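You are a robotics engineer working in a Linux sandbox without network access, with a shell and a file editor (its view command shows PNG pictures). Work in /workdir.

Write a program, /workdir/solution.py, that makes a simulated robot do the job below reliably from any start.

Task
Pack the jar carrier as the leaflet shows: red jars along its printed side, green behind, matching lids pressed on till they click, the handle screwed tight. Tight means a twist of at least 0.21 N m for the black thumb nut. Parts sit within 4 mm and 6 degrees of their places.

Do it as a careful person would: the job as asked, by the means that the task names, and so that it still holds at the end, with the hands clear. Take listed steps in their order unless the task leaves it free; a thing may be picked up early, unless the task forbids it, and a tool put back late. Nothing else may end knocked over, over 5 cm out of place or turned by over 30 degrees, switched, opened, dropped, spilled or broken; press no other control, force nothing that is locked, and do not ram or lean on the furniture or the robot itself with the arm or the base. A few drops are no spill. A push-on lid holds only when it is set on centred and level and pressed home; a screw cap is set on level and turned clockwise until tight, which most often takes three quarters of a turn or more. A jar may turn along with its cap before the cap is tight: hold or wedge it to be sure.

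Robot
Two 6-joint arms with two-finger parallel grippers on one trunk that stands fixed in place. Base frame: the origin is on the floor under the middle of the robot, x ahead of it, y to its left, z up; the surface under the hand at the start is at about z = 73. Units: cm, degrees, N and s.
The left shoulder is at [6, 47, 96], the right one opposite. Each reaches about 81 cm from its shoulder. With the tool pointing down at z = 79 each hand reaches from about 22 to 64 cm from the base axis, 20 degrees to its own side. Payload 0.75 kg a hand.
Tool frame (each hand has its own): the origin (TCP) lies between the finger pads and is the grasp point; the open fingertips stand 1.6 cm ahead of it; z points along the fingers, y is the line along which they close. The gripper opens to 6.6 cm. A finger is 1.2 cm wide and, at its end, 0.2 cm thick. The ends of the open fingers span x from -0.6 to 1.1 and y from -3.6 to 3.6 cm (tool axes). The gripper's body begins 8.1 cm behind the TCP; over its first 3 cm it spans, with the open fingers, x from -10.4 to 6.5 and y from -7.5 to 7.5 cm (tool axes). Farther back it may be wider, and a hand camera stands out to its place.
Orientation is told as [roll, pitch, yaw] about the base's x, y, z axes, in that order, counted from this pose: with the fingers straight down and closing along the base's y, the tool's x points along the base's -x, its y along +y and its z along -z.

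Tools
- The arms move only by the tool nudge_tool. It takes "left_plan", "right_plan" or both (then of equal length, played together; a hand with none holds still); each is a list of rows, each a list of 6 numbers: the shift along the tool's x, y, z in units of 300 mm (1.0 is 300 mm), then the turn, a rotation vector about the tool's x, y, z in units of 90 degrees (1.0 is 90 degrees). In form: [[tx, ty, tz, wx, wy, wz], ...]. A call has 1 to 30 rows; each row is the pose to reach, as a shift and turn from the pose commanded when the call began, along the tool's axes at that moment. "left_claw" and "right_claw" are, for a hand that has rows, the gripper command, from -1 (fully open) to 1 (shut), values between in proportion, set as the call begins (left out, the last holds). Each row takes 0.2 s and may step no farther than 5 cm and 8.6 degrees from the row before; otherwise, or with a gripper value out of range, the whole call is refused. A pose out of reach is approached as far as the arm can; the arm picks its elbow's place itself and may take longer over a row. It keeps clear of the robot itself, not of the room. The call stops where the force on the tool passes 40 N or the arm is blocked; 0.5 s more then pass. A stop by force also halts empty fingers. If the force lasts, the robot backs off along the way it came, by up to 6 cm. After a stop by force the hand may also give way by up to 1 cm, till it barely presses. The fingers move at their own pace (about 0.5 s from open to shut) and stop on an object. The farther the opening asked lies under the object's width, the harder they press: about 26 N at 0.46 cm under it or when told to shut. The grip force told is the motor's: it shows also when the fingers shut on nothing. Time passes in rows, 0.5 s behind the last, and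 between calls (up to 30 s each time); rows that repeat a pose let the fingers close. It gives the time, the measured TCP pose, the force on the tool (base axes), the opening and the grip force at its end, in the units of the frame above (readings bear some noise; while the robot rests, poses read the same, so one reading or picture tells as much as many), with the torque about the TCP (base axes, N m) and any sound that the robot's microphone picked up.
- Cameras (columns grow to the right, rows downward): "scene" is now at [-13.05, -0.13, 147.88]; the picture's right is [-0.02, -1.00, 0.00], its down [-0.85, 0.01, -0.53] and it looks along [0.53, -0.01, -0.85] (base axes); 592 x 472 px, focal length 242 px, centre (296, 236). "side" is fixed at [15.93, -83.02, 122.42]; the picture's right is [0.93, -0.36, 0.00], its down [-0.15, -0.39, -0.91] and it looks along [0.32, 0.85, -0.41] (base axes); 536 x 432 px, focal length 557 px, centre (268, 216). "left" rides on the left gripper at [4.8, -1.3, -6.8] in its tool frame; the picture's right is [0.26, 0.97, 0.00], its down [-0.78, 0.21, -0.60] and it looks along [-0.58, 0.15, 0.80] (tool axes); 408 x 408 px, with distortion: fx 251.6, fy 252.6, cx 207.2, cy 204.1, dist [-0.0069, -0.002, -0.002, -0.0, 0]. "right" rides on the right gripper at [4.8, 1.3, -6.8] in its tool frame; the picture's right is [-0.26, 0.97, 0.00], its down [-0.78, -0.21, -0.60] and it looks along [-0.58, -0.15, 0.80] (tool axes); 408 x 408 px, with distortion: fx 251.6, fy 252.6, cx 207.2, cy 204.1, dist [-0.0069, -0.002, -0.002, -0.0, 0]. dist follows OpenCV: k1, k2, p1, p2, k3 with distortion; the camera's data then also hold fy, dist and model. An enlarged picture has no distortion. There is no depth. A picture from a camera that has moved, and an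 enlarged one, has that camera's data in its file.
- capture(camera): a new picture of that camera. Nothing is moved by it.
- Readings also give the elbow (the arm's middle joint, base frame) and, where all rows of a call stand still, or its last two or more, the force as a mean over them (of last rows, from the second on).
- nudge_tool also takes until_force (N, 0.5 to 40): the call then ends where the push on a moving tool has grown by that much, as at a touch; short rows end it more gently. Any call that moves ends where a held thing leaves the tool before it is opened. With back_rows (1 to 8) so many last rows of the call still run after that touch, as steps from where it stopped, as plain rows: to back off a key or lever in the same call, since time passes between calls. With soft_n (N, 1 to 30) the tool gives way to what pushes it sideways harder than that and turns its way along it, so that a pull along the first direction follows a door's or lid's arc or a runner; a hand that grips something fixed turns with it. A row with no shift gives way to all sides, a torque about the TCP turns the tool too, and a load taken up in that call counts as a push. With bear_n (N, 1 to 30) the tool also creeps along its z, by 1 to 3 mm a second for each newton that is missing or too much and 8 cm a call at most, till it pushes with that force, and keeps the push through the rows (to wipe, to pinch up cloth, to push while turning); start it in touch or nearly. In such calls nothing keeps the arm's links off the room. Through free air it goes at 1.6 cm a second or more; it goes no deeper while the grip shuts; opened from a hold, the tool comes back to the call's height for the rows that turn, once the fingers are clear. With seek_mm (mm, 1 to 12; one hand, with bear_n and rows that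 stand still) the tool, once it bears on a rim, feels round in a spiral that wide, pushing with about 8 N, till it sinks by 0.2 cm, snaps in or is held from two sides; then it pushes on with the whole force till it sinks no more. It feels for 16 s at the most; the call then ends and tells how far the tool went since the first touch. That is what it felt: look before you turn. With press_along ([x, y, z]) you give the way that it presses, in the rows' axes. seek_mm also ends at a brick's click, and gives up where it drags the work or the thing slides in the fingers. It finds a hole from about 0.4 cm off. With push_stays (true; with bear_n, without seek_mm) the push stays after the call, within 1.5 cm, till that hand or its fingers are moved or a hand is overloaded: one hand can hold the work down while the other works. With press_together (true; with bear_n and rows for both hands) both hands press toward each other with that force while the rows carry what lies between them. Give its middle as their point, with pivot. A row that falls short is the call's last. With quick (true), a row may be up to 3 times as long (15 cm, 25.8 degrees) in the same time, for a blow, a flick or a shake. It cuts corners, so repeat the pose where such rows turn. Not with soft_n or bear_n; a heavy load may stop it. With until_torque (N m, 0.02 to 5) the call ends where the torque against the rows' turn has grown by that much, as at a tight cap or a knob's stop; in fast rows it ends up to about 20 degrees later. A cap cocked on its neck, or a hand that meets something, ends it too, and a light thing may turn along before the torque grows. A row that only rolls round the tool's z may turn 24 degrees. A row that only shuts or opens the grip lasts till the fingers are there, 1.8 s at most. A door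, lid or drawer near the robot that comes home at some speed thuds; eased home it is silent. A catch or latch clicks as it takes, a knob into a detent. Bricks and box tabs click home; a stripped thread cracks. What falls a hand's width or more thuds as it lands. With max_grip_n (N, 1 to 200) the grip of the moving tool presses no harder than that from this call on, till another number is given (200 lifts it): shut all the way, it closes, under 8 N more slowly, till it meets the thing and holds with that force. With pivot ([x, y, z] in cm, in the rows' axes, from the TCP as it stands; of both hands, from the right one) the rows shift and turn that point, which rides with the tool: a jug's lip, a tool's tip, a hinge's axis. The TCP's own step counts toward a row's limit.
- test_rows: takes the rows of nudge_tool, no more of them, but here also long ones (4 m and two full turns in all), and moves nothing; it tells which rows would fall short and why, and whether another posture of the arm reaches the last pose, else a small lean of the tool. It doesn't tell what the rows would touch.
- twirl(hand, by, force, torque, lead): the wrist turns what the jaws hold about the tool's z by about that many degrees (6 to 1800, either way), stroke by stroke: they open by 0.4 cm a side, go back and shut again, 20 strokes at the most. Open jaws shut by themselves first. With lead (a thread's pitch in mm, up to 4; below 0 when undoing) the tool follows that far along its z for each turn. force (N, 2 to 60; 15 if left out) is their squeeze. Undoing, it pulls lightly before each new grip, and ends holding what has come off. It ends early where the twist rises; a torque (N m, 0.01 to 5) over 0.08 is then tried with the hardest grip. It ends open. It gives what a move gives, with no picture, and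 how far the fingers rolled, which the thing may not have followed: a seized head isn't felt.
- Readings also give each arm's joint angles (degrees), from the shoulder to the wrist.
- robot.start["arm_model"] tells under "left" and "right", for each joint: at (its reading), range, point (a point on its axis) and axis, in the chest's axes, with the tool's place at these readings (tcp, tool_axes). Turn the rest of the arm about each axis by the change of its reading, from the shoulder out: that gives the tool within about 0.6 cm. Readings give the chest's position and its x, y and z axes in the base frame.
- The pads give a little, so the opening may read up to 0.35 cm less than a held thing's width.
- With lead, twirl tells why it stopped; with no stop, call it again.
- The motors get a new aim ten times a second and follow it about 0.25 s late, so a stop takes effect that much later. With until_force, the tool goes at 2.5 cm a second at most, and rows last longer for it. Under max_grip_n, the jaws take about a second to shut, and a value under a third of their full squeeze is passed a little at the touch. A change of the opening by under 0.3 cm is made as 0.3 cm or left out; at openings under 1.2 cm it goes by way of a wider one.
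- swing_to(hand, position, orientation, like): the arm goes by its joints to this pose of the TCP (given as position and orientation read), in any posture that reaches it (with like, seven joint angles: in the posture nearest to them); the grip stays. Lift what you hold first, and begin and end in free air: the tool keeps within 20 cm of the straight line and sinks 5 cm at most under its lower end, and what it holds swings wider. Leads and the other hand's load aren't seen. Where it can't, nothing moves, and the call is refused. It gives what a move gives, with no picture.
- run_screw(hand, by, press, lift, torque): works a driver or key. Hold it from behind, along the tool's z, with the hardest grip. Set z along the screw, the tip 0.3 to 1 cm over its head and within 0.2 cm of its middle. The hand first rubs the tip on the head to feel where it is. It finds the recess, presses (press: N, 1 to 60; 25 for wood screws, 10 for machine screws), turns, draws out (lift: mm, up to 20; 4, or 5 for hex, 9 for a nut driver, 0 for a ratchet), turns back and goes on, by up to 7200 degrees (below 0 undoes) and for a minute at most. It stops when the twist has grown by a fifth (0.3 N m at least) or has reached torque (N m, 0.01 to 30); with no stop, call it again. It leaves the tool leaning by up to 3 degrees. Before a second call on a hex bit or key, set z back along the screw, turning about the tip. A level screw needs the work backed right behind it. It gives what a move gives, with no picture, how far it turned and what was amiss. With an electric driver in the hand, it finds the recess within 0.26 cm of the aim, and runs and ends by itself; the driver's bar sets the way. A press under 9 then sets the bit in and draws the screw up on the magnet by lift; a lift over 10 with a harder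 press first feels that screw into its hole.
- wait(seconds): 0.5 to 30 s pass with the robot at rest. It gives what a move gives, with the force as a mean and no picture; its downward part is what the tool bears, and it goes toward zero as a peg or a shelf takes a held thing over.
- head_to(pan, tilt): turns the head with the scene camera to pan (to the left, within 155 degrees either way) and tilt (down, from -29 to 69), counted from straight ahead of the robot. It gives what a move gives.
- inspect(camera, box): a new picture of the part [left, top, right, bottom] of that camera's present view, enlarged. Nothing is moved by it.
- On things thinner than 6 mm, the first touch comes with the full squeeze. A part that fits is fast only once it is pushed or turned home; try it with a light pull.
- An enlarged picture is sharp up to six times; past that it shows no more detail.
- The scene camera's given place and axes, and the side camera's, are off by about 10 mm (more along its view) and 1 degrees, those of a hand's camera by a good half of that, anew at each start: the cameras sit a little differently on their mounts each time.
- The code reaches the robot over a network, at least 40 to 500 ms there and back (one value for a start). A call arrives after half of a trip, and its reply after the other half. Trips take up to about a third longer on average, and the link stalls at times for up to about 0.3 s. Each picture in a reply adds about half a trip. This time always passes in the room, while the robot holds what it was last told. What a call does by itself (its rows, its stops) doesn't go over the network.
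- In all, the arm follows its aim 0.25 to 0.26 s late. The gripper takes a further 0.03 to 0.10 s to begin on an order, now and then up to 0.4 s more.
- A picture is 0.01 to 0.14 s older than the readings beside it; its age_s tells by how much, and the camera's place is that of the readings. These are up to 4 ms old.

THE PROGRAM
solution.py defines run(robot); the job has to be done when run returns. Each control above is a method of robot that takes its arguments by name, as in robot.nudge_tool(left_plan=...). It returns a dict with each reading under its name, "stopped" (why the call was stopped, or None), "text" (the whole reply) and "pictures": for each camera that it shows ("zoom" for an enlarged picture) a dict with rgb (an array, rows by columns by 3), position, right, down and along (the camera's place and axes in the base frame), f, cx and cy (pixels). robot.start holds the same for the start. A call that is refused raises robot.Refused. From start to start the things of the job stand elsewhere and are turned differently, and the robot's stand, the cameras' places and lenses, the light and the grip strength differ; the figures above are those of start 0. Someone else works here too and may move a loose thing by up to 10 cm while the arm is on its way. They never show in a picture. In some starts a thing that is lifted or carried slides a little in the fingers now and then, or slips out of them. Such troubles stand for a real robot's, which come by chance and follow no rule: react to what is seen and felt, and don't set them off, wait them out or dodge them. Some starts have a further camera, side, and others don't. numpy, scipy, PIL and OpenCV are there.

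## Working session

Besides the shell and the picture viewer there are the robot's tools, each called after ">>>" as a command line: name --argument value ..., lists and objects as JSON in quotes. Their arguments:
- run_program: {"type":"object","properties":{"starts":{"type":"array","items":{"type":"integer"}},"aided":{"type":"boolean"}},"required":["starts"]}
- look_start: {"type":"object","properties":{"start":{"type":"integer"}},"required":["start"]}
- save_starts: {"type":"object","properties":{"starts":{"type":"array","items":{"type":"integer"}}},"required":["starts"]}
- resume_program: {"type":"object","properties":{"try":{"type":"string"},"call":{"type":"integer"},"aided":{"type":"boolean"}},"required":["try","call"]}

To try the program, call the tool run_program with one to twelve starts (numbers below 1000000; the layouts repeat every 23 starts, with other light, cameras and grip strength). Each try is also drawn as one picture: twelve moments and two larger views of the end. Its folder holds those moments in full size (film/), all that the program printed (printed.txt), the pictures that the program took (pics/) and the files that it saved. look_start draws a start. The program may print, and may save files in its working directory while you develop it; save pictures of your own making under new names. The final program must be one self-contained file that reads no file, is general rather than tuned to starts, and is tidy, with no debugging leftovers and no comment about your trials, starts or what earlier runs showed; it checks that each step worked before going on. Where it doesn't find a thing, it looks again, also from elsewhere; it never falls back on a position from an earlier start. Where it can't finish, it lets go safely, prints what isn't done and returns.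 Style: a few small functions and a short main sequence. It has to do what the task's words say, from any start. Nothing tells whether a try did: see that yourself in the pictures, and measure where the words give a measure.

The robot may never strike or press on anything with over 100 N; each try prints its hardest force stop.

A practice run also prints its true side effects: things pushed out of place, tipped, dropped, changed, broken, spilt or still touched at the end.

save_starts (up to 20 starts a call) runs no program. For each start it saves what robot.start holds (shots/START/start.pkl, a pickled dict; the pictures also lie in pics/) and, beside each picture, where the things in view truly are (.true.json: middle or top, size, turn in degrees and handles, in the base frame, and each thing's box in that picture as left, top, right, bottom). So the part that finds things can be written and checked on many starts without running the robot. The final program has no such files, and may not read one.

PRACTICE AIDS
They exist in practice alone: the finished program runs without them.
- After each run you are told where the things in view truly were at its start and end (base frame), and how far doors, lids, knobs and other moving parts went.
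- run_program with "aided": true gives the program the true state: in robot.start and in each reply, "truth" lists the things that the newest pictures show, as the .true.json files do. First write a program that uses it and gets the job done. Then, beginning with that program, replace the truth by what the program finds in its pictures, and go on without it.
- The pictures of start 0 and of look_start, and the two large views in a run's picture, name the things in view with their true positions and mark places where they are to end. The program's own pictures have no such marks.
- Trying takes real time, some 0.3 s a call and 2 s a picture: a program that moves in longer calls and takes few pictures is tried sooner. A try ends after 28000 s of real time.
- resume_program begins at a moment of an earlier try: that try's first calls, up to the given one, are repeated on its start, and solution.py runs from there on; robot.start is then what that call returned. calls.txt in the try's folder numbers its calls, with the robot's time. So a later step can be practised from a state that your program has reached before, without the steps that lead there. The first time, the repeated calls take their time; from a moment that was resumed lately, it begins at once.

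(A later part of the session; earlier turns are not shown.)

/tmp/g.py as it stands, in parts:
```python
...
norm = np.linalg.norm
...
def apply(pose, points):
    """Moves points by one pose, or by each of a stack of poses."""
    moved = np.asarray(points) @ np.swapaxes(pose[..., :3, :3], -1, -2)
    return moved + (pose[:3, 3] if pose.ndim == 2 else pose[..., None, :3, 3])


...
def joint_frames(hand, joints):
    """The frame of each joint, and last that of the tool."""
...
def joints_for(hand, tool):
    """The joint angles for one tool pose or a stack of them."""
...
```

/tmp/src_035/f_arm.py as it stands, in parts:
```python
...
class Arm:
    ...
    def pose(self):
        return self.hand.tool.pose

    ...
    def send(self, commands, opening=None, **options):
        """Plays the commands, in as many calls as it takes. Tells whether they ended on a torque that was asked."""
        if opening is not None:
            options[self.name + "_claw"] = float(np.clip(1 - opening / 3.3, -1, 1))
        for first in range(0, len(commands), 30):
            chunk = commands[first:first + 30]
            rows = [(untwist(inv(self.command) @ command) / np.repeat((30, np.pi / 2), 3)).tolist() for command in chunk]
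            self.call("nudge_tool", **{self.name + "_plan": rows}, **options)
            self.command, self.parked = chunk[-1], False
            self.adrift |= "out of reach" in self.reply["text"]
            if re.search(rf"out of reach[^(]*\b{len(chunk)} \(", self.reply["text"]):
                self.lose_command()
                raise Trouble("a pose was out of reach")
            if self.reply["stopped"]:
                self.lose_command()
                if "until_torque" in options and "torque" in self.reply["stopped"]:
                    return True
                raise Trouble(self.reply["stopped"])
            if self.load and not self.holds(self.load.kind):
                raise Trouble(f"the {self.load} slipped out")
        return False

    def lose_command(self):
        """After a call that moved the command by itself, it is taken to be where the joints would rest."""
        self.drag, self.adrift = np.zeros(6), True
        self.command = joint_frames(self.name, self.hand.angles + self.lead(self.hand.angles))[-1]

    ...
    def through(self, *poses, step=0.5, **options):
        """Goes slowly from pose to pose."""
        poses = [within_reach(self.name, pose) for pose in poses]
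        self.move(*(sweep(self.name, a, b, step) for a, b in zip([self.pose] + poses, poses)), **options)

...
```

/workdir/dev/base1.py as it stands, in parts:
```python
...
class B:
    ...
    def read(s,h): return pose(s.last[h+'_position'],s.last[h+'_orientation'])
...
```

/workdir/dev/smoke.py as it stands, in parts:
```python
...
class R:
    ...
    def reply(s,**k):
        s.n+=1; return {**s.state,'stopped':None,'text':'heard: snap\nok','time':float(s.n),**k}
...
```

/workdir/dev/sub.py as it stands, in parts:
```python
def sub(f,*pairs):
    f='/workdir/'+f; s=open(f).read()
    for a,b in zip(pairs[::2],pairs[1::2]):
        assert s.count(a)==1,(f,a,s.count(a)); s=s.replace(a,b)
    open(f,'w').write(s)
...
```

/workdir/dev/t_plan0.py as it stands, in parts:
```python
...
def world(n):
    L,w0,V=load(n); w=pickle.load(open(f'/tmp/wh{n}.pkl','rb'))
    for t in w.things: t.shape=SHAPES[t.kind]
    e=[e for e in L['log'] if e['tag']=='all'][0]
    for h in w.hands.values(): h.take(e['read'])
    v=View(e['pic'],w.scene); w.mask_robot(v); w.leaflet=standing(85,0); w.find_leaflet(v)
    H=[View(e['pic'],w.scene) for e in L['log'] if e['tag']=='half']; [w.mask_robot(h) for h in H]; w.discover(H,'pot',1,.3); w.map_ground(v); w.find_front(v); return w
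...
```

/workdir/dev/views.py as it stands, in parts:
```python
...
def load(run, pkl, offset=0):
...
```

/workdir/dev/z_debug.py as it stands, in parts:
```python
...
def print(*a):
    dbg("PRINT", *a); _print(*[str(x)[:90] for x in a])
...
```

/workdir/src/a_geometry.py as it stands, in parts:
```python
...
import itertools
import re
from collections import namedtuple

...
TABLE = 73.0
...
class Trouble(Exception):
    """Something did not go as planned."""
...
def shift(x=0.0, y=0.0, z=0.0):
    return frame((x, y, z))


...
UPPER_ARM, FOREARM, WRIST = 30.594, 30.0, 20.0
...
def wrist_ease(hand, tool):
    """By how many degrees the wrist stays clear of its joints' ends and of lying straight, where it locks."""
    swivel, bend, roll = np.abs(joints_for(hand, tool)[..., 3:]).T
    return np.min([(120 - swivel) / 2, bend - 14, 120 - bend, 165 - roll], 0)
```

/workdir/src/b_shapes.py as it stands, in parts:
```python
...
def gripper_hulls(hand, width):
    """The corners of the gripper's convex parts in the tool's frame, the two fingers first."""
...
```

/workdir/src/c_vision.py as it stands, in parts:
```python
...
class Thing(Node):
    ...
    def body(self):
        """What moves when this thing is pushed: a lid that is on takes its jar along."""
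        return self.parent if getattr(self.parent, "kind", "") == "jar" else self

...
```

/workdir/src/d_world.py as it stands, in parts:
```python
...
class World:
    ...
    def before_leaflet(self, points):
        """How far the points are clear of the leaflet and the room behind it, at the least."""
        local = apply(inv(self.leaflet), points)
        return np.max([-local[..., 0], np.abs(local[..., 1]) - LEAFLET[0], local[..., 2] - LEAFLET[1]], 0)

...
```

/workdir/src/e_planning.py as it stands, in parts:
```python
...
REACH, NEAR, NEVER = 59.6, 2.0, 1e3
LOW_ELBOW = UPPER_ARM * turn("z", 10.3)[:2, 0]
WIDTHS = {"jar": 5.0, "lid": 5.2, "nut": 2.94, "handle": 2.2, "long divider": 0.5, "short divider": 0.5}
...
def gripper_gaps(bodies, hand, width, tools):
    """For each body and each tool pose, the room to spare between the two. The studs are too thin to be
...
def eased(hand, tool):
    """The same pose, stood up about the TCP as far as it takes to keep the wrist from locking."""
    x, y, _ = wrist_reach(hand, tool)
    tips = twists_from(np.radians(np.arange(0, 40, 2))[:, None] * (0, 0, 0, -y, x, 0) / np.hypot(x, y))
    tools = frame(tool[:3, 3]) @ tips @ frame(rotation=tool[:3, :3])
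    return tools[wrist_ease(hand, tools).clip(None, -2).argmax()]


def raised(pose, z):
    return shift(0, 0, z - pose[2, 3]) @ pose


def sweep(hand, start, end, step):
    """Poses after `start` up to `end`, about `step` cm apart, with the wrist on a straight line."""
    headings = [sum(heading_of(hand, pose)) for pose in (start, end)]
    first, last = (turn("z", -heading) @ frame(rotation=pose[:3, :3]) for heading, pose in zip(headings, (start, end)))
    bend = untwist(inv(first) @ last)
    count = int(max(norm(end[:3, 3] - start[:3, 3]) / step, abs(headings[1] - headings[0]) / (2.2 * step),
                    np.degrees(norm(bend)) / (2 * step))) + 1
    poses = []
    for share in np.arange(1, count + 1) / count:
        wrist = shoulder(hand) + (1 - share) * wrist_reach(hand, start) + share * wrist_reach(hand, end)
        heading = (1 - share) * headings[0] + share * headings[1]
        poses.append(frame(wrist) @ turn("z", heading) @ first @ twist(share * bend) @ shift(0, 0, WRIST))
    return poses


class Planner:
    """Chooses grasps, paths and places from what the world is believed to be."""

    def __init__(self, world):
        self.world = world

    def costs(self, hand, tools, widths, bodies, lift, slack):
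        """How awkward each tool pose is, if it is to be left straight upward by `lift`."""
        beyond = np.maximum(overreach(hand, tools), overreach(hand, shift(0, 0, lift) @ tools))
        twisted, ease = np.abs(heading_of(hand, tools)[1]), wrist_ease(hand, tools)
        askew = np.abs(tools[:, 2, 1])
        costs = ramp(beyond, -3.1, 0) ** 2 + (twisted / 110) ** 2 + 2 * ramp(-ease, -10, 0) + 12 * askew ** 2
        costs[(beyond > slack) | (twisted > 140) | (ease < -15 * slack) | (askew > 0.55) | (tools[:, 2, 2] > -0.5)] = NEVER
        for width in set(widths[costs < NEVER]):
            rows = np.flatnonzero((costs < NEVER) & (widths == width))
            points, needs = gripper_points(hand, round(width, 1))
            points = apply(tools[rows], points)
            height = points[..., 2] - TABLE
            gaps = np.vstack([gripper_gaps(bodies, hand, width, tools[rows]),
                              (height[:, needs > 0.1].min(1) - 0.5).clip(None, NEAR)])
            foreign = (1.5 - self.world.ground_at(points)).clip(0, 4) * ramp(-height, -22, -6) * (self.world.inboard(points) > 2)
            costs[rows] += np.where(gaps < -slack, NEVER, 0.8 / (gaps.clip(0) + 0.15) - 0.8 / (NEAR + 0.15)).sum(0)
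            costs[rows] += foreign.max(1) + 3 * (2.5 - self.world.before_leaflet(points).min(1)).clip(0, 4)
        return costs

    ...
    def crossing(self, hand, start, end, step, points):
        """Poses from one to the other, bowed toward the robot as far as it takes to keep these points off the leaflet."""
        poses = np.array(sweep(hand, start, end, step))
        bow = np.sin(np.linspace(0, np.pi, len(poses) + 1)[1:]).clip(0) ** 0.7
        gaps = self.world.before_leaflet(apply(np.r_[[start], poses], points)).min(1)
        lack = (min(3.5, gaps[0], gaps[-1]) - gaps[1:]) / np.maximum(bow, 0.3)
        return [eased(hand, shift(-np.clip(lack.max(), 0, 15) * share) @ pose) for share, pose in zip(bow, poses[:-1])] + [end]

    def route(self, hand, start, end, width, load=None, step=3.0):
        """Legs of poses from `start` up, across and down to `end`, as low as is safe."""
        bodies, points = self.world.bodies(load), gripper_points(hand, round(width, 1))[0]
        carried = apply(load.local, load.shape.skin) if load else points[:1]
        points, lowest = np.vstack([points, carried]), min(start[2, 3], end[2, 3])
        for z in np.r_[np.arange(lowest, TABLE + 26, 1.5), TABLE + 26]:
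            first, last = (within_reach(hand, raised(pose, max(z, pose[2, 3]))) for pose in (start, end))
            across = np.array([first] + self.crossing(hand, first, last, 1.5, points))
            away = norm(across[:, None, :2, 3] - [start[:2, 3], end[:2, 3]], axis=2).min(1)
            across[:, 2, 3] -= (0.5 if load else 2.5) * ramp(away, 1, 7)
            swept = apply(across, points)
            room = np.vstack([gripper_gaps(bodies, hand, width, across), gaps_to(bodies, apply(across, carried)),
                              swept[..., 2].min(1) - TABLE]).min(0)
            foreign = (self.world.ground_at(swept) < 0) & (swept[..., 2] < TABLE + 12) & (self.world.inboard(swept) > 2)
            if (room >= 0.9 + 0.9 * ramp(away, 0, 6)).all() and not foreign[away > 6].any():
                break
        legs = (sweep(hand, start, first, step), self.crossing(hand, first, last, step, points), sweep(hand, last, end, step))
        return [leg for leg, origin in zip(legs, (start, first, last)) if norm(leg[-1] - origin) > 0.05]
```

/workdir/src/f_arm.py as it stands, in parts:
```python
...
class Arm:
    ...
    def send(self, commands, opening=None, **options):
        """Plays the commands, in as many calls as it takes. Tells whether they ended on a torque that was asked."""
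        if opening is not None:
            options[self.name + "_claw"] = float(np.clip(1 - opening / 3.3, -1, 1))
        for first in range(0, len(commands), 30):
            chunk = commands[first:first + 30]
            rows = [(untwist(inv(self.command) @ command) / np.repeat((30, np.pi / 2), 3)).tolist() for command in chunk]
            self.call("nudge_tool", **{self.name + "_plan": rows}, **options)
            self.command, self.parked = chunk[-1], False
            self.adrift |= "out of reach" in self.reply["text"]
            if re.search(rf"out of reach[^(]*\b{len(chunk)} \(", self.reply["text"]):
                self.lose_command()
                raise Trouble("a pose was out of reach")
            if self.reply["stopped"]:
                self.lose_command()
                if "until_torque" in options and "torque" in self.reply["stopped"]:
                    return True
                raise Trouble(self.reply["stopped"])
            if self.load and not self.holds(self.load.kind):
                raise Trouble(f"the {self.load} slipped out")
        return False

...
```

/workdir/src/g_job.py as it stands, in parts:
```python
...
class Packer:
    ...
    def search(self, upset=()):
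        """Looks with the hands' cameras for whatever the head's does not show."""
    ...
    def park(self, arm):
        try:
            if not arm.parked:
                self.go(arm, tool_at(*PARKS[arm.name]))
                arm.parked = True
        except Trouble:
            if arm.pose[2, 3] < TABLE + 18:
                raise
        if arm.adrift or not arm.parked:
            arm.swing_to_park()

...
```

>>> run_program --starts '[0]'

```text
start 0: the program ran to its end; ended at 14 s after 122 calls; force stops 0; side effects: none; picture: runs/038_start0/film.png
truly, at the start (base frame, cm): jar carrier middle [54.0, -1.0, 80.5], turned -90.0 degrees; long divider middle [46.9, -26.4, 75.4], turned -88.0 degrees; short divider middle [39.9, -26.6, 75.4], turned -88.0 degrees; short divider middle [43.4, -26.5, 75.4], turned -88.0 degrees; smooth paste jar middle [39.7, 14.7, 76.4], turned 81.0 degrees; smooth paste jar middle [49.1, 17.3, 76.4], turned -91.0 degrees; smooth paste jar middle [61.2, 15.3, 76.4], turned -95.0 degrees; crunchy paste jar middle [41.9, 25.0, 76.4], turned -94.0 degrees; crunchy paste jar middle [51.5, 25.4, 76.4], turned -117.0 degrees; crunchy paste jar middle [61.7, 23.0, 76.4], turned 5.0 degrees; carrier handle middle [55.6, 31.7, 73.8], turned -1.0 degrees; red jar lid middle [53.4, -17.6, 73.7], turned -77.0 degrees; red jar lid middle [40.8, -14.7, 73.7], turned -100.0 degrees; red jar lid middle [53.7, -35.2, 73.7], turned -87.0 degrees; green jar lid middle [61.6, -17.0, 73.7], turned -95.0 degrees; green jar lid middle [54.3, -27.2, 73.7], turned -90.0 degrees
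truly, at the end (base frame, cm): jar carrier middle [54.0, -1.0, 80.5], turned -90.0 degrees; long divider middle [46.9, -26.4, 75.4], turned -88.0 degrees; short divider middle [39.9, -26.6, 75.4], turned -88.0 degrees; short divider middle [43.4, -26.5, 75.4], turned -88.0 degrees; smooth paste jar middle [39.7, 14.7, 76.4], turned 81.0 degrees; smooth paste jar middle [49.1, 17.3, 76.4], turned -91.0 degrees; smooth paste jar middle [61.2, 15.3, 76.4], turned -95.0 degrees; crunchy paste jar middle [41.9, 25.0, 76.4], turned -94.0 degrees; crunchy paste jar middle [51.5, 25.4, 76.4], turned -117.0 degrees; crunchy paste jar middle [61.7, 23.0, 76.4], turned 5.0 degrees; carrier handle middle [55.6, 31.7, 73.8], turned -1.0 degrees; red jar lid middle [53.4, -17.6, 73.7], turned -77.0 degrees; red jar lid middle [40.8, -14.7, 73.7], turned -100.0 degrees; red jar lid middle [53.7, -35.2, 73.7], turned -87.0 degrees; green jar lid middle [61.6, -17.0, 73.7], turned -95.0 degrees; green jar lid middle [54.3, -27.2, 73.7], turned -90.0 degrees
calls 2 sim 4.9 real 59
```

```bash
cd /workdir; export OMP_NUM_THREADS=1 OPENBLAS_NUM_THREADS=1; cat src/a_geometry.py src/b_shapes.py > /tmp/g.py; cat > /tmp/q.py <<'E'
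exec(open('/tmp/g.py').read())
import pickle,sys
np.set_printoptions(suppress=True, linewidth=200, precision=1)
out=pickle.load(open('/workdir/runs/038_start0/body.pkl','rb'))
for o in out[:3]+out[5:7]: print(o[:6], o[7][:500]); print()
E
python3 /tmp/q.py
```

```text
(0, 76, -50, 0, 0, 3) left hand would fall short: row 4, 5, 19, 20, 21, 22, 23 (row 4: joint 2 at its end (1 is at the shoulder); short by 1.5 cm and 1.0 degrees; no clear posture reaches the last pose from here)

(0, 76, -50, 0, 90, 3) left hand would fall short: row 4, 5, 20, 21, 22, 23 (row 4: joint 2 at its end (1 is at the shoulder); short by 1.7 cm and 3.0 degrees; no clear posture reaches the last pose from here)

(0, 76, -50, 0, -90, 3) left hand would fall short: row 4, 5, 20, 21, 22, 23 (row 4: joint 2 at its end (1 is at the shoulder); short by 1.9 cm and 4.0 degrees; no clear posture reaches the last pose from here)

(0, 76, 0, 45, 0, 3) left hand would fall short: row 16, 17, 18, 19, 20, 21, 22, 23 (row 16: the arm would meet the robot's body; short by 0.9 cm and 0.0 degrees; no clear posture reaches the last pose from here)

(0, 76, 0, 45, 180, 4) left hand would fall short: row 13, 14, 15, 16, 17, 18, 19, 20, 21, 22, 23, 24 (row 13: the arm would meet the robot's body; short by 0.9 cm and 0.0 degrees; no clear posture reaches the last pose from here)
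```

```bash
cd /workdir; export OMP_NUM_THREADS=1 OPENBLAS_NUM_THREADS=1; cat > /tmp/q.py <<'E'
exec(open('/tmp/g.py').read())
import pickle,sys
np.set_printoptions(suppress=True, linewidth=200, precision=1)
out=pickle.load(open('/workdir/runs/038_start0/body.pkl','rb'))
pts=np.vstack(gripper_hulls("left",6.6))
for y,z,h,l,tw,n,poses,text in out:
    m=re.search(r"short: row ([\d, ]+) \(row (\d+): ([^;(]*)",text)
    if not m: continue
    rows=[int(r) for r in m.group(1).split(',')]
    why=m.group(3)
    if 'body' not in why: continue
    k=rows[0]-1-n
    if k<1: continue
    P=poses[k]; q=joints_for("left",P); fr=joint_frames("left",q); W=apply(P,pts); j=W[:,0].argmin(); r=norm(W[:,:2],axis=1); i=r.argmin()
    print(y,z,h,l,tw,'x',round(P[0,3],1),'wrist',fr[4][:3,3],'elbow',fr[2][:3,3],'minx',W[j],'minr %.1f'%r[i], 'j1 %.0f'%q[0])
E
python3 /tmp/q.py
```

```text
0 76 0 45 0 x 27.4 wrist [13.3  0.  91.7] elbow [  9.9  21.5 112.4] minx [ 8.8 -3.3 91.5] minr 9.4 j1 -81
0 76 0 45 180 x 33.4 wrist [19.3 -0.  91.7] elbow [ 13.1  21.7 111.6] minx [14.8  3.3 91.5] minr 15.2 j1 -74
0 76 -90 45 0 x 25.0 wrist [25.  14.7 91.7] elbow [ 17.1  28.1 117.4] minx [17.4  7.1 87.3] minr 18.0 j1 -60
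10 76 -50 0 0 x 23.6 wrist [23.6  9.9 97.6] elbow [ 14.6  28.8 119.1] minx [16.3  6.8 89.1] minr 17.6 j1 -65
10 76 -50 0 90 x 22.1 wrist [22.1  9.9 97.6] elbow [ 13.9  28.9 119.3] minx [12.5  5.  91.6] minr 13.5 j1 -67
10 76 -50 0 -90 x 22.1 wrist [22.1  9.9 97.6] elbow [ 13.9  28.9 119.3] minx [15.4 14.2 89.1] minr 18.0 j1 -67
10 76 -50 0 140 x 20.6 wrist [20.6  9.9 97.6] elbow [ 13.1  28.9 119.6] minx [ 9.8  9.3 91.6] minr 13.6 j1 -69
10 76 -50 0 -140 x 22.1 wrist [22.1  9.9 97.6] elbow [ 13.9  28.9 119.3] minx [14.5 12.2 89.1] minr 16.4 j1 -67
10 76 0 45 180 x 33.4 wrist [19.3 10.  91.7] elbow [ 13.6  25.7 116.6] minx [14.8 13.3 91.5] minr 16.2 j1 -70
10 76 -90 45 0 x 25.0 wrist [25.  24.7 91.7] elbow [ 18.4  32.5 119.9] minx [17.4 17.1 87.3] minr 22.3 j1 -50
10 76 50 45 0 x 27.6 wrist [18.5 -1.3 91.7] elbow [ 12.7  21.1 110.8] minx [13.1 -2.6 91.5] minr 13.4 j1 -75
20 76 -50 0 0 x 23.6 wrist [23.6 19.9 97.6] elbow [ 14.4  34.  122.4] minx [16.3 16.8 89.1] minr 23.4 j1 -57
20 76 -50 0 90 x 22.1 wrist [22.1 19.9 97.6] elbow [ 13.7  34.1 122.7] minx [12.5 15.  91.6] minr 19.3 j1 -59
20 76 -50 0 -90 x 22.1 wrist [22.1 19.9 97.6] elbow [ 13.7  34.1 122.7] minx [15.4 24.2 89.1] minr 23.1 j1 -59
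20 76 -50 0 140 x 20.6 wrist [20.6 19.9 97.6] elbow [ 12.9  34.1 122.9] minx [ 9.8 19.3 91.6] minr 21.3 j1 -62
20 76 -50 0 -140 x 22.1 wrist [22.1 19.9 97.6] elbow [ 13.7  34.1 122.7] minx [14.5 22.2 89.1] minr 22.8 j1 -59
20 76 0 45 180 x 33.4 wrist [19.3 20.  91.7] elbow [ 14.5  29.7 119.7] minx [14.8 23.3 91.5] minr 22.3 j1 -64
20 76 -90 45 0 x 23.5 wrist [23.5 34.7 91.7] elbow [ 20.   37.2 121.4] minx [15.9 27.1 87.3] minr 27.7 j1 -35
20 76 50 45 0 x 27.6 wrist [18.5  8.7 91.7] elbow [ 13.1  25.2 116.2] minx [13.1  7.4 91.5] minr 15.1 j1 -72
20 76 130 30 180 x 20.7 wrist [27.2 12.1 95. ] elbow [ 17.1  28.7 117.9] minx [15.9 16.2 82.6] minr 21.0 j1 -59
28 76 -50 0 0 x 23.6 wrist [23.6 27.9 97.6] elbow [ 14.1  38.2 124.1] minx [16.3 24.8 89.1] minr 28.7 j1 -47
28 76 -50 0 90 x 22.1 wrist [22.1 27.9 97.6] elbow [ 13.4  38.2 124.4] minx [12.5 23.  91.6] minr 24.8 j1 -50
28 76 -50 0 -90 x 22.1 wrist [22.1 27.9 97.6] elbow [ 13.4  38.2 124.4] minx [15.4 32.2 89.1] minr 28.6 j1 -50
28 76 -50 0 140 x 20.6 wrist [20.6 27.9 97.6] elbow [ 12.6  38.3 124.6] minx [ 9.8 27.3 91.6] minr 26.9 j1 -53
28 76 -50 0 -140 x 22.1 wrist [22.1 27.9 97.6] elbow [ 13.4  38.2 124.4] minx [14.5 30.2 89.1] minr 29.4 j1 -50
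28 76 0 45 180 x 33.4 wrist [19.3 28.  91.7] elbow [ 16.   32.7 121.2] minx [14.8 31.3 91.5] minr 28.8 j1 -55
28 76 -90 45 0 x 25.0 wrist [25.  42.7 91.7] elbow [ 22.4  43.3 121.6] minx [17.4 35.1 87.3] minr 34.7 j1 -13
28 76 130 30 180 x 20.7 wrist [27.2 20.1 95. ] elbow [ 17.3  32.6 120.5] minx [15.9 24.2 82.6] minr 26.1 j1 -52
36 76 -50 0 0 x 23.6 wrist [23.6 35.9 97.6] elbow [ 13.7  42.1 125.2] minx [16.3 32.8 89.1] minr 35.0 j1 -32
36 76 -50 0 90 x 22.1 wrist [22.1 35.9 97.6] elbow [ 12.9  42.3 125.4] minx [12.5 31.  91.6] minr 31.4 j1 -35
36 76 -50 0 -90 x 22.1 wrist [22.1 35.9 97.6] elbow [ 12.9  42.3 125.4] minx [15.4 40.2 89.1] minr 35.1 j1 -35
36 76 -50 0 140 x 23.6 wrist [23.6 35.9 97.6] elbow [ 13.7  42.1 125.2] minx [12.8 35.3 91.6] minr 35.1 j1 -32
36 76 -50 0 -140 x 22.1 wrist [22.1 35.9 97.6] elbow [ 12.9  42.3 125.4] minx [14.5 38.2 89.1] minr 36.6 j1 -35
36 76 0 45 180 x 33.4 wrist [19.3 36.  91.7] elbow [ 18.8  36.4 121.7] minx [14.8 39.3 91.5] minr 35.9 j1 -40
36 76 -90 45 0 x 25.0 wrist [25.  50.7 91.7] elbow [ 22.4  50.2 121.6] minx [17.4 43.1 87.3] minr 41.3 j1 11
36 76 130 30 180 x 20.7 wrist [27.2 28.1 95. ] elbow [ 17.7  36.5 122.2] minx [15.9 32.2 82.6] minr 31.9 j1 -42
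36 84 -50 0 90 x 17.6 wrist [ 17.6  35.9 105.6] elbow [  1.7  51.1 126. ] minx [ 8.  31.  99.6] minr 29.5 j1 -44
36 84 -50 0 -90 x 17.6 wrist [ 17.6  35.9 105.6] elbow [  1.7  51.1 126. ] minx [10.9 40.2 97.1] minr 33.0 j1 -44
36 84 0 45 180 x 28.9 wrist [14.8 36.  99.7] elbow [  6.4  46.4 126.6] minx [10.3 39.3 99.5] minr 34.2 j1 -51
36 84 -90 45 0 x 22.0 wrist [22.  50.7 99.7] elbow [  8.8  47.6 126.5] minx [14.4 43.1 95.3] minr 39.8 j1 13
36 84 -50 45 0 x 23.1 wrist [14.  47.3 99.7] elbow [ -0.7  46.8 125.8] minx [ 8.6 48.6 99.5] minr 37.7 j1 2
```

```bash
cd /workdir; export OMP_NUM_THREADS=1 OPENBLAS_NUM_THREADS=1; cat > /tmp/q.py <<'E'
exec(open('/tmp/g.py').read())
import pickle,sys
np.set_printoptions(suppress=True, linewidth=200, precision=1)
out=pickle.load(open('/workdir/runs/038_start0/body.pkl','rb'))
pts=np.vstack(gripper_hulls("left",6.6))
bad=[];good=[]
for y,z,h,l,tw,n,poses,text in out:
    if 'REFUSED' in text: continue
    m=re.search(r"short: row ([\d, ]+) \(row (\d+): ([^;(]*)",text)
    rows=[int(r) for r in m.group(1).split(',')] if m else []
    for k,P in enumerate(poses):
        if k+1+n not in rows and (not rows or k+1+n<rows[0]): good.append(apply(P,pts))
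    if m and 'body' in m.group(3) and rows[0]-1-n>=1 and y<36: bad.append(apply(poses[rows[0]-1-n],pts))
bad=np.array(bad);good=np.array(good);print(len(bad),len(good))
def d(W,X,Z): return np.hypot((W[...,0]-X).clip(0),(W[...,2]-Z).clip(0)).min(1)
res=[]
for X in np.arange(10,26,1):
    for Z in np.arange(66,84,1):
        b=d(bad,X,Z); g=d(good,X,Z); res.append((np.mean(g<b.max()),X,Z,b.min(),b.max(),g.min()))
for r in sorted(res)[:8]: print(np.round(r,3).tolist())
E
python3 /tmp/q.py
```

```text
28 1433
[0.0, 15.0, 81.0, 1.075, 2.494, 2.494]
[0.0, 16.0, 81.0, 0.075, 1.556, 1.556]
[0.0, 16.0, 82.0, 0.0, 1.4, 1.4]
[0.0, 17.0, 82.0, 0.0, 0.4, 0.4]
[0.0, 18.0, 82.0, 0.0, 0.0, 0.0]
[0.0, 18.0, 83.0, 0.0, 0.0, 0.0]
[0.0, 19.0, 82.0, 0.0, 0.0, 0.0]
[0.0, 19.0, 83.0, 0.0, 0.0, 0.0]
```

```bash
cd /workdir; grep -h -A1 "approached as far" runs/0[0-3]*/log.txt | grep -v "^--" | cut -c1-230 | sed 's/nudge_tool//; s/hand out of reach, approached as far as the arm can//; s/(1 is at the shoulder)//' | tail -70; grep -l "approached as far" runs/0*/log.txt | tr '\n' ' '
```

```text
 372  655.4    TEXT  right : row 13 (row 13: the arm can't take that pose from this posture; short by 1.5 cm and 4.0 degrees)
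 372  655.4  move r [13] to [ 67.6  -35.5   77.98] lean 38 err [-17.93  -1.19   7.32] 60.4 dq [  -7.66  -46.29   72.77  125.8   -55.31 -173.34] F [-2.6, -0.1, 2.6] w 6.57
 379  675.9    TEXT  right : row 1 (row 1: the arm can't take that pose from this posture; short by 2.4 cm and 7.0 degrees)
 379  675.9  move r [7] to [ 30. -38. 100.] lean 40 err [ 20.32   2.32 -15.46] 44.6 dq [ 21.3   47.13 -13.68 123.68 -60.33 -83.73] F [1.2, 0.6, -0.2] w 6.57
 384  684.6    TEXT  right : row 9 (row 9: joint 4, 6 at its end ; short by 0.3 cm and 1.0 degrees) | stops so far: 1, the hardest at 40 N
 384  684.6  move r [3, 10] to [ 30. -38. 100.] lean 40 err [ 26.23  -4.48 -11.53] 57.4 dq [ 12.88  47.95 -25.87 -49.88 -54.48  93.93] F [2.7, 1.3, -1.2] w 6.57
 216  420.8    TEXT  left : row 9 (row 9: the arm can't take that pose from this posture; short by 0.6 cm and 2.0 degrees)
 216  420.8 PRINT Looking again: a pose was out of reach
 243  465.7    TEXT  left : row 4 (row 4: joint 6 at its end ; short by 0.5 cm and 1.0 degrees)
 243  465.7 PRINT Looking again: a pose was out of reach
 275  519.3    TEXT  left : row 1 (row 1: the arm can't take that pose from this posture; short by 0.6 cm and 4.0 degrees)
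 275  519.3 PRINT Looking again: a pose was out of reach
 471  797.9    TEXT  right : row 9 (row 9: the arm can't take that pose from this posture; short by 0.9 cm and 1.0 degrees)
 471  797.9 PRINT Looking again: a pose was out of reach
 477  807.6    TEXT  right : row 9 (row 9: the arm can't take that pose from this posture; short by 0.9 cm and 1.0 degrees)
 477  807.6 PRINT Looking again: a pose was out of reach
 483  816.7    TEXT  right : row 9 (row 9: the arm can't take that pose from this posture; short by 0.9 cm and 1.0 degrees)
 483  816.7 PRINT Looking again: a pose was out of reach
 489  826.0    TEXT  right : row 9 (row 9: the arm can't take that pose from this posture; short by 0.7 cm and 1.0 degrees)
 489  826.0 PRINT Looking again: a pose was out of reach
 495  835.1    TEXT  right : row 9 (row 9: the arm can't take that pose from this posture; short by 0.9 cm and 1.0 degrees)
 495  835.1 PRINT Looking again: a pose was out of reach
 501  844.6    TEXT  right : row 9 (row 9: the arm can't take that pose from this posture; short by 0.7 cm and 1.0 degrees)
 501  844.6 PRINT Looking again: a pose was out of reach
 507  853.5    TEXT  right : row 9 (row 9: the arm can't take that pose from this posture; short by 1.9 cm and 2.0 degrees)
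 507  853.5 PRINT Looking again: a pose was out of reach
 250  449.5    TEXT  left : row 8 (row 8: joint 4 at its end ; short by 3.7 cm and 6.0 degrees)
 250  449.5 PRINT Looking again: a pose was out of reach
 256  457.2    TEXT  left : row 8 (row 8: joint 4 at its end ; short by 3.5 cm and 6.0 degrees)
 256  457.2 PRINT Looking again: a pose was out of reach
 262  464.7    TEXT  left : row 8 (row 8: joint 4 at its end ; short by 3.6 cm and 6.0 degrees)
 262  464.7 PRINT Looking again: a pose was out of reach
 268  472.3    TEXT  left : row 8 (row 8: joint 4 at its end ; short by 3.5 cm and 6.0 degrees)
 268  472.3 PRINT Looking again: a pose was out of reach
 274  479.9    TEXT  left : row 8 (row 8: joint 4 at its end ; short by 3.6 cm and 6.0 degrees)
 274  479.9 PRINT Looking again: a pose was out of reach
 280  487.7    TEXT  left : row 8 (row 8: joint 4 at its end ; short by 3.5 cm and 6.0 degrees)
 280  487.7 PRINT Looking again: a pose was out of reach
 413  585.6    TEXT  right : row 15 (row 15: the arm is stretched; short by 3.8 cm and 5.0 degrees)
 413  585.6 Traceback (most recent call last): / File "solution.py", line 2279, in run / load_state(p, RESUME[0]); resumed(p, RESUME[1]) / File "solution.py", line 2288, in resumed / if not p.world.known("pot"): p.clear_hands(); p
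  42  101.6    TEXT  left : row 26 (row 26: joint 4, 6 at its end ; short by 0.2 cm and 3.0 degrees)
  43  102.9    TEXT  left : row 3 (row 3: joint 4, 6 at its end ; short by 0.3 cm and 3.0 degrees)
  43  102.9  move l [55, 3] to [39.   -0.91 78.25] lean 48 err [ 0.64 -1.96  1.71] 34.7 dq [ -11.17   -4.37    5.04  249.32  -29.63 -281.32] F [-2.2, 3.2, 0.0] w 4.86
  45  105.7    TEXT  left : row 1 (row 1: the arm can't take that pose from this posture; short by 1.0 cm and 6.0 degrees)
  46  106.6    TEXT  left : row 1 (row 1: the arm can't take that pose from this posture; short by 0.7 cm and 0.0 degrees)
  46  106.6 PUT_ANYWHERE
  47  107.8    TEXT  left : row 1 (row 1: the arm can't take that pose from this posture; short by 1.7 cm and 7.0 degrees)
  48  109.4  grip l (5.86,) w 5.86 f 0.0 F [-2.1, 2.2, 2.1]
  49  110.5    TEXT  left : row 1 (row 1: the arm can't take that pose from this posture; short by 1.1 cm and 7.0 degrees)
  49  110.5 PRINT the hand met something
  52  118.0    TEXT  left : row 8 (row 8: joint 4 at its end ; short by 1.1 cm and 4.0 degrees)
  52  118.0 INJECT the hand met something
 648 1093.3    TEXT  right : row 1 (row 1: the arm can't take that pose from this posture; short by 0.0 cm and 3.0 degrees)
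 648 1093.3  grip r (3.44,) w 3.43 f 0.0 F [0.3, -0.7, 0.3]
 147  313.8    TEXT  right : row 22 (row 22: the arm would meet the robot's body; short by 2.6 cm and 6.0 degrees)
 147  313.8 PRINT the hand met something
 201  429.6    TEXT  left : row 14 (row 14: the arm would meet the robot's body; short by 1.2 cm and 5.0 degrees)
 202  430.6    TEXT  left : row 2 (row 2: the arm would meet the robot's body; short by 2.6 cm and 0.0 degrees)
 202  430.6 PRINT the hand met something
 204  437.8    TEXT  left : row 3 (row 3: joint 6 at its end ; short by 0.8 cm and 6.0 degrees)
 205  438.6    TEXT  left : row 1 (row 1: joint 6 at its end ; short by 0.3 cm and 4.0 degrees)
 207  447.7    TEXT  left : row 7 (row 7: joint 4 at its end ; short by 0.3 cm and 2.0 degrees)
 208  448.5    TEXT  left : row 1 (row 1: joint 4 at its end ; short by 1.6 cm and 1.0 degrees)
 209  449.8    TEXT  heard: thud
 210  450.6    TEXT  left : row 1 (row 1: joint 4 at its end ; short by 1.0 cm and 7.0 degrees)
 210  450.6  "solution.py", line 2421, in run / globals()["STEPS_"] = STEPS; _run(Spy(robot)) / File "solution.py", line 2463, in _run / except Trouble as t: print(t); p.clear_hands(); p.find_things(STEPS[3]) / File "solution.py",
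  60  138.7    TEXT  left : row 4 (row 4: the arm can't take that pose from this posture; short by 0.5 cm and 2.0 degrees)
  60  138.7 olution.py", line 2457, in _run / snap(p, name) / File "solution.py", line 2442, in snap / p.clear_hands(); halves, whole = p.table_views(); dbg("SNAP", tag, DBG["pic"], [(str(t), round(tilt_of(t.pose)), t.pose[:3, 3])
 108  254.4    TEXT  left : row 21 (row 21: the arm would meet the robot's body; short by 2.7 cm and 6.0 degrees)
 108  254.4 PRINT the hand met something
runs/020_start12/log.txt runs/020_start13/log.txt runs/020_start5/log.txt runs/020_start6/log.txt runs/021_start1/log.txt runs/021_start15/log.txt runs/021_start5/log.txt runs/022_start13/log.txt runs/026_start7/log.txt runs/030_start59/log.txt runs/037_start0/log.txt runs/037_start5/log.txt runs/037_start9/log.txt 
```

```bash
cd /workdir; cat dev/t_plan.py; cat dev/par.sh; cat dev/t_upset.py; ls dev
```

```text
# plays the sequence with perfect execution
_a=sys.argv if 'sys' in dir() else None
src=open('dev/t_plan0.py').read(); exec(src[:src.index("if __name__")])
class FArm:
    def __init__(s,n): s.name=n; s.load=None
class Fake(Packer):
    def __init__(s,w): s.world=w; s.planner=Planner(w); s.arms={n:FArm(n) for n in SIDE}; s.out=[]
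    def pick(s,arm,thing,plan): arm.load=thing; s.plan=plan
    def put_on_table(s,arm,goal): arm.load.put(goal,np.zeros((6,6))); s.out.append(f"[{arm.load.kind}>{goal[0,3]:.0f},{goal[1,3]:.0f} {desc(s.plan)}]")
    def insert(s,arm,step): arm.load.put(s.plan.goal,np.zeros((6,6)),s.seat_of(step)[0]); s.out.append(desc(s.plan).replace('.','')[0]+f"{s.plan.cost:.0f}")
    def drag(s,lid):
        plan=s.planner.drag_plan(lid); s.out.append(f"[drag {lid.pose[:2,3].round()}>{plan.goal[:2,3].round()} {desc(plan)}]"); lid.put(plan.goal,np.zeros((6,6)))
    def centre(s,*a): pass
    def release(s,*a): pass
    def tighten(s,*a): pass
    def pull(s,pose):
        plan=s.planner.direct(s.world.carrier,pose); c=s.world.carrier; s.out.append(f"<C {c.pose[0,3]:.0f},{c.pose[1,3]:.0f},{yaw_of(c.pose):.0f}>{pose[0,3]:.0f},{pose[1,3]:.0f},{yaw_of(pose):.0f} {desc(plan)}>"); c.put(pose,np.zeros((6,6)))
for n in map(int,sys.argv[1:]):
    f=Fake(world(n)); t0=time.time()
    try:
        for number,step in enumerate(STEPS):
            if number in (0,1,3): f.draw_carrier(STEPS[number:])
            f.pack(STEPS[number:])
    except Trouble as e: f.out.append('FAIL '+str(e))
    print(n,*f.out,round(time.time()-t0),'s',flush=True)
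#!/bin/bash
# usage: par.sh script  -> runs on starts 0-19 in two halves
export OMP_NUM_THREADS=1 OPENBLAS_NUM_THREADS=1
python3 $1 0 1 2 3 4 5 6 7 8 9 > /tmp/o1 2>&1 &
python3 $1 10 11 12 13 14 15 16 17 18 19 > /tmp/o2 2>&1; wait; cat /tmp/o1 /tmp/o2 | sed 's/\b0\././g'
exec(open('dev/tools.py').read())
import sys,time
def rebuilt(run,k,look):
    """World as at that look, with the views of the table."""
    w=state(run if k else '025_start35',k)['world']; d=pickle.load(open(f'runs/{run}/o{look:03d}_scene.pkl','rb'))
    vars(w).setdefault('leaflet',standing(72,0)@turn('y',15))
    for t in w.things: t.lost=True; t.holder=None; vars(t).setdefault('twist',0.0)
    for kind,pose,held in d['things']:
        t=w.admit(kind,pose,SHAPES[kind].sliding(pose,0.2,1)); t.packed=pose[2,3]>TABLE+0.5 and kind!='pot'
    w.scene.put(d['cam'],spread(0.05,0.05))
    pics=sorted(glob.glob(f'runs/{run}/pics/*.png'),key=lambda f:int(os.path.basename(f).split('_')[0])); pics=[p for p in pics if not os.path.basename(p).startswith('000_')]
    V=[]
    for p in pics[d['pic']:d['pic']+3]:
        pic=json.load(open(p[:-3]+'json')); pic['rgb']=cv2.imread(p)[...,::-1].copy(); v=View(pic,w.scene)
        for n,(pose,width) in d['tools'].items(): v.free&=~v.cover([apply(pose,c) for c in gripper_hulls(n,width)],0.5)
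        V.append(v)
    return w,V[:2],V[2]
if __name__=='__main__':
  ims=[]
  for run,k,look in [('026_start12',0,29),('021_start1',8,228),('020_start14',8,172),('021_start17',5,201),('021_start5',5,122),('025_start23',15,302)]:
    w,halves,whole=rebuilt(run,k,look); lack=w.lacking(); old=w.merit; log=[]
    def merit(*f): m=old(*f); log.append((round(float(m),2),round(float(f[2]),2),f[1] is SHAPES['jar'],tuple(f[3][:2,3].round(1)),round(tilt_of(f[3])),round(np.degrees(np.arctan2(f[3][1,2],f[3][0,2]))))); return m
    w.merit=merit; t0=time.time()
    for kind in lack: w.discover(halves if SHAPES[kind].round else [whole],kind,COUNTS[kind],LEAST_MERIT[kind],True)
    print(run,lack,w.lacking(),f'{time.time()-t0:.1f}s'); [print('    ',*[np.array(x).tolist() for x in l]) for l in sorted(set(log),reverse=True)[:5]]
    sup=w.track(halves,w.known())
    for t in w.known():
        if toppled(t.pose):
            t0=time.time(); p=Planner(w); plan=p.righting(t) if t.kind=='jar' else p.drag_plan(t)
            print('  ',t,'support',round(sup.get(t,-1),2),'plan',round(plan.cost,1),plan.hand,*( [] if plan.hand is None else [f"lean {180-tilt_of(P@plan.grasp.tool):.0f} at {(P@plan.grasp.tool)[:3,3].round(1)} tilt {tilt_of(P):.0f} j {joints_for(plan.hand,P@plan.grasp.tool).round()}" for P in (plan.source,plan.goal)]),f'{time.time()-t0:.1f}s')
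            c=halves[0].project(t.pose[:3,3][None])[0].astype(int); im=overlay(halves[0],w,2); im=np.pad(im,((200,200),(200,200),(0,0))); ims.append(im[2*c[1]:2*c[1]+400,2*c[0]:2*c[0]+400])
  cv2.imwrite('/tmp/m.png',np.hstack(ims)[...,::-1])
base0.py
base1.py
build.sh
calib0.py
calib1.py
errs.py
finger.py
kin0.py
layouts.py
lib.py
mont.py
par.sh
smoke.py
sub.py
t_detect.py
t_ground.py
t_hand.py
t_leaf.py
t_mount.py
t_plan.py
t_plan0.py
t_pot.py
t_room.py
t_sag.py
t_survey.py
t_upset.py
tools.py
views.py
vis0.py
x_after.py
x_body.py
x_flip.py
x_inspect.py
x_nut.py
x_retrace.py
x_sysid.py
x_tilt.py
x_tilt2.py
x_topple.py
z_debug.py
```

```bash
cd /workdir; export OMP_NUM_THREADS=1 OPENBLAS_NUM_THREADS=1; cp -r src /tmp/src_037; cat > /tmp/ed.py <<'E'
exec(open('dev/sub.py').read())
sub('src/e_planning.py',
'''def raised(pose, z):''',
'''def raised(pose, z):''',
'''    return poses


class Planner:''',
'''    return poses


def swing(hand, start, end, step):
    """Poses after `start` up to `end`, with all joints turning evenly."""
    first, last = joints_for(hand, start), joints_for(hand, end)
    count = int(np.abs((last - first) * (2, 2, 2, 1, 1, 1)).max() / (2.2 * step)) + 1
    return [joint_frames(hand, angles)[-1] for angles in np.linspace(first, last, count + 1)[1:]]


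def off_stand(points):
    """How far the points are clear of the robot's own stand."""
    return norm((points[..., ::2] - STAND_EDGE).clip(0), axis=-1) - 3


class Planner:''',
'''LOW_ELBOW = UPPER_ARM''', '''STAND_EDGE = 15, 81
LOW_ELBOW = UPPER_ARM''',
'''            gaps = np.vstack([gripper_gaps(bodies, hand, width, tools[rows]),
                              (height[:, needs > 0.1].min(1) - 0.5).clip(None, NEAR)])''',
'''            gaps = np.vstack([gripper_gaps(bodies, hand, width, tools[rows]), height[:, needs > 0.1].min(1) - 0.5,
                              off_stand(points).min(1)]).clip(None, NEAR)''',
'''        poses = np.array(sweep(hand, start, end, step))
        bow = np.sin(np.linspace(0, np.pi, len(poses) + 1)[1:]).clip(0) ** 0.7
        gaps = self.world.before_leaflet(apply(np.r_[[start], poses], points)).min(1)
        lack = (min(3.5, gaps[0], gaps[-1]) - gaps[1:]) / np.maximum(bow, 0.3)
        return [eased(hand, shift(-np.clip(lack.max(), 0, 15) * share) @ pose) for share, pose in zip(bow, poses[:-1])] + [end]
''',
'''        for way in (sweep, swing):
            poses = np.array(way(hand, start, end, step))
            bow = np.sin(np.linspace(0, np.pi, len(poses) + 1)[1:]).clip(0) ** 0.7
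            gaps = self.world.before_leaflet(apply(np.r_[[start], poses], points)).min(1)
            depth = np.clip(((min(3.5, gaps[0], gaps[-1]) - gaps[1:]) / np.maximum(bow, 0.3)).max(), 0, 15)
            poses = [eased(hand, shift(-depth * share) @ pose) for share, pose in zip(bow, poses[:-1])] + [end]
            ease = wrist_ease(hand, np.array([start] + poses))
            if ease.min() > min(0, ease[0], ease[-1]) - 2:
                break
        return poses
''',
'''                              swept[..., 2].min(1) - TABLE]).min(0)''',
'''                              swept[..., 2].min(1) - TABLE, off_stand(swept).min(1) + 0.9]).min(0)''')
sub('src/f_arm.py',
'''            self.adrift |= "out of reach" in self.reply["text"]
            if re.search(rf"out of reach[^(]*\\b{len(chunk)} \\(", self.reply["text"]):
                self.lose_command()
                raise Trouble("a pose was out of reach")
''',
'''            if "out of reach" in self.reply["text"]:
                self.lose_command()
                if not np.allclose(rows, 0):
                    raise Trouble("a pose was out of reach")
''')
sub('src/a_geometry.py', 'import re\n', '')
sub('src/g_job.py', '''            if arm.pose[2, 3] < TABLE + 18:
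                raise
''', '''            if arm.pose[2, 3] < TABLE + 18:
                arm.through(raised(arm.pose, TABLE + 20), step=2.0)
''')
E
python3 /tmp/ed.py; grep -n "\bre\." src/*.py dev/z_debug.py; cat dev/tools.py | head -30; sed -n 1,40p dev/t_plan0.py
```

```text
exec(open('dev/lib.py').read())
def overlay(view,w,scale=1):
    im=cv2.resize(view.rgb,None,fx=scale,fy=scale,interpolation=cv2.INTER_CUBIC); im[~cv2.resize(view.free.astype(np.uint8),None,fx=scale,fy=scale).astype(bool)]//=2
    for s in w.sights(view):
        for p in view.project(apply(s.node.pose,s.edges[:,:3])): cv2.circle(im,tuple(np.round(((p+.5)*scale-.5)*16).astype(int)),10,(0,255,255),-1,cv2.LINE_AA,4)
    return im
def errs(w,truth):
    T=np.array([t['centre'][:2] for t in truth]); K=[t['name'].split()[-1] for t in truth]
    P=np.array([t.pose[:2,3] for t in w.known()]); N=np.array([t.kind.split()[-1] for t in w.known()])
    off=np.zeros(2); c=K.index('carrier'); off=w.carrier.pose[:2,3]-T[c]
    I=[np.argmin(norm(P-t-off,axis=1)+100*(N!=k)) for t,k in zip(T,K)]
    D=P[I]-T; A=P[I]-P[I].mean(0); B=T-T.mean(0); a=np.arctan2((B[:,0]*A[:,1]-B[:,1]*A[:,0]).sum(),(A*B).sum())
    R=turn('z',np.degrees(a))[:2,:2]; res=A-B@R.T
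    col=sum(w.known()[i].colour!={'smooth':'red','crunchy':'green','red':'red','green':'green'}.get(t['name'].split()[0],'') for i,t in zip(I,truth))
    return f"off {D.mean(0).round(1)} rot {np.degrees(a):.1f} worst {norm(res,axis=1).max():.2f} {K[norm(res,axis=1).argmax()]} col {col}"
def load(n):
    L=pickle.load(open(glob.glob(f'runs/00[78]_start{n}/log.pkl')[0],'rb')); w=World(L['start'])
    E=[e for e in L['log'] if e['tag'] in('half','all')]; w.scene.base=camera_pose(E[0]['pic'])
    for h in w.hands.values(): h.take(E[0]['read'])
    V=[View(e['pic'],w.scene) for e in E]
    for v in V: w.mask_robot(v)
    return L,w,V
import json
class Fixed:
    def __init__(s,pose): s.pose=pose
def logged(run):
    """All looks of a run as (number, name, View, things, tools)."""
    pics=sorted(glob.glob(f'runs/{run}/pics/*.png'),key=lambda f:int(os.path.basename(f).split('_')[0]))
    pics=[p for p in pics if not os.path.basename(p).startswith('000_')]; out=[]
    for f in sorted(glob.glob(f'runs/{run}/o*.pkl')):
exec(open('dev/tools.py').read())
def world(n):
    L,w0,V=load(n); w=pickle.load(open(f'/tmp/wh{n}.pkl','rb'))
    for t in w.things: t.shape=SHAPES[t.kind]
    e=[e for e in L['log'] if e['tag']=='all'][0]
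    for h in w.hands.values(): h.take(e['read'])
    v=View(e['pic'],w.scene); w.mask_robot(v); w.leaflet=standing(85,0); w.find_leaflet(v)
    H=[View(e['pic'],w.scene) for e in L['log'] if e['tag']=='half']; [w.mask_robot(h) for h in H]; w.discover(H,'pot',1,.3); w.map_ground(v); w.find_front(v); return w
def desc(p):
    if p.cost>=NEVER: return '--'
    t=p.grasp.tool; return f"{p.hand[0]}{p.cost:.1f}/{180-tilt_of(t):.0f}"
PL=[('long divider',shift(0,0,FLOOR))]+[('short divider',standing(0,y,90,FLOOR)) for y in(3.3,-3.3)]+[('jar',shift(x,y,FLOOR)) for x in(3.3,-3.3) for y in(-6.6,0,6.6)]+[('lid',shift(x,y,FLOOR+LID_SEAT)) for x in(3.3,-3.3) for y in(6.6,0,-6.6)]+[('handle',shift(0,0,POST_TOP))]+[('nut',shift(0,y,HANDLE_TOP)) for y in(10.55,-10.55)]
if __name__=='__main__':
    w=world(0); P=Planner(w); print(len(gripper_points('left',6.0)[0]))
    for C in [(44,0,0),(46,0,0),(48,0,0),(50,0,0),(54,0,0),(46,5,0),(46,5,-15),(44,8,-15),(46,-4,0),(51,7,0)]:
        for t in w.things: t.lost=t.kind!='carrier'
        w.carrier.put(standing(*C),on_table(0,0)); t0=time.time(); out=[]
        for kind,pl in PL:
            t=[t for t in w.things if t.kind==kind and t.lost][0]; up=kind=='nut'
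            e=P.ends(t,w.carrier.pose@pl,0.8,up); G=grasps(kind,up); s=[]
            for h in SIDE:
                c=e[h][0]+[g.cost for g in G]; s.append('-' if c.min()>=NEVER else f'{c.min():.0f}')
            out.append('/'.join(s)); t.put(w.carrier.pose@pl,on_table(0,0)); t.lost=False
        print(C,'div',*out[:3],' jar',*out[3:9],' lid',*out[9:15],' h',*out[15:],round(time.time()-t0,1))
```

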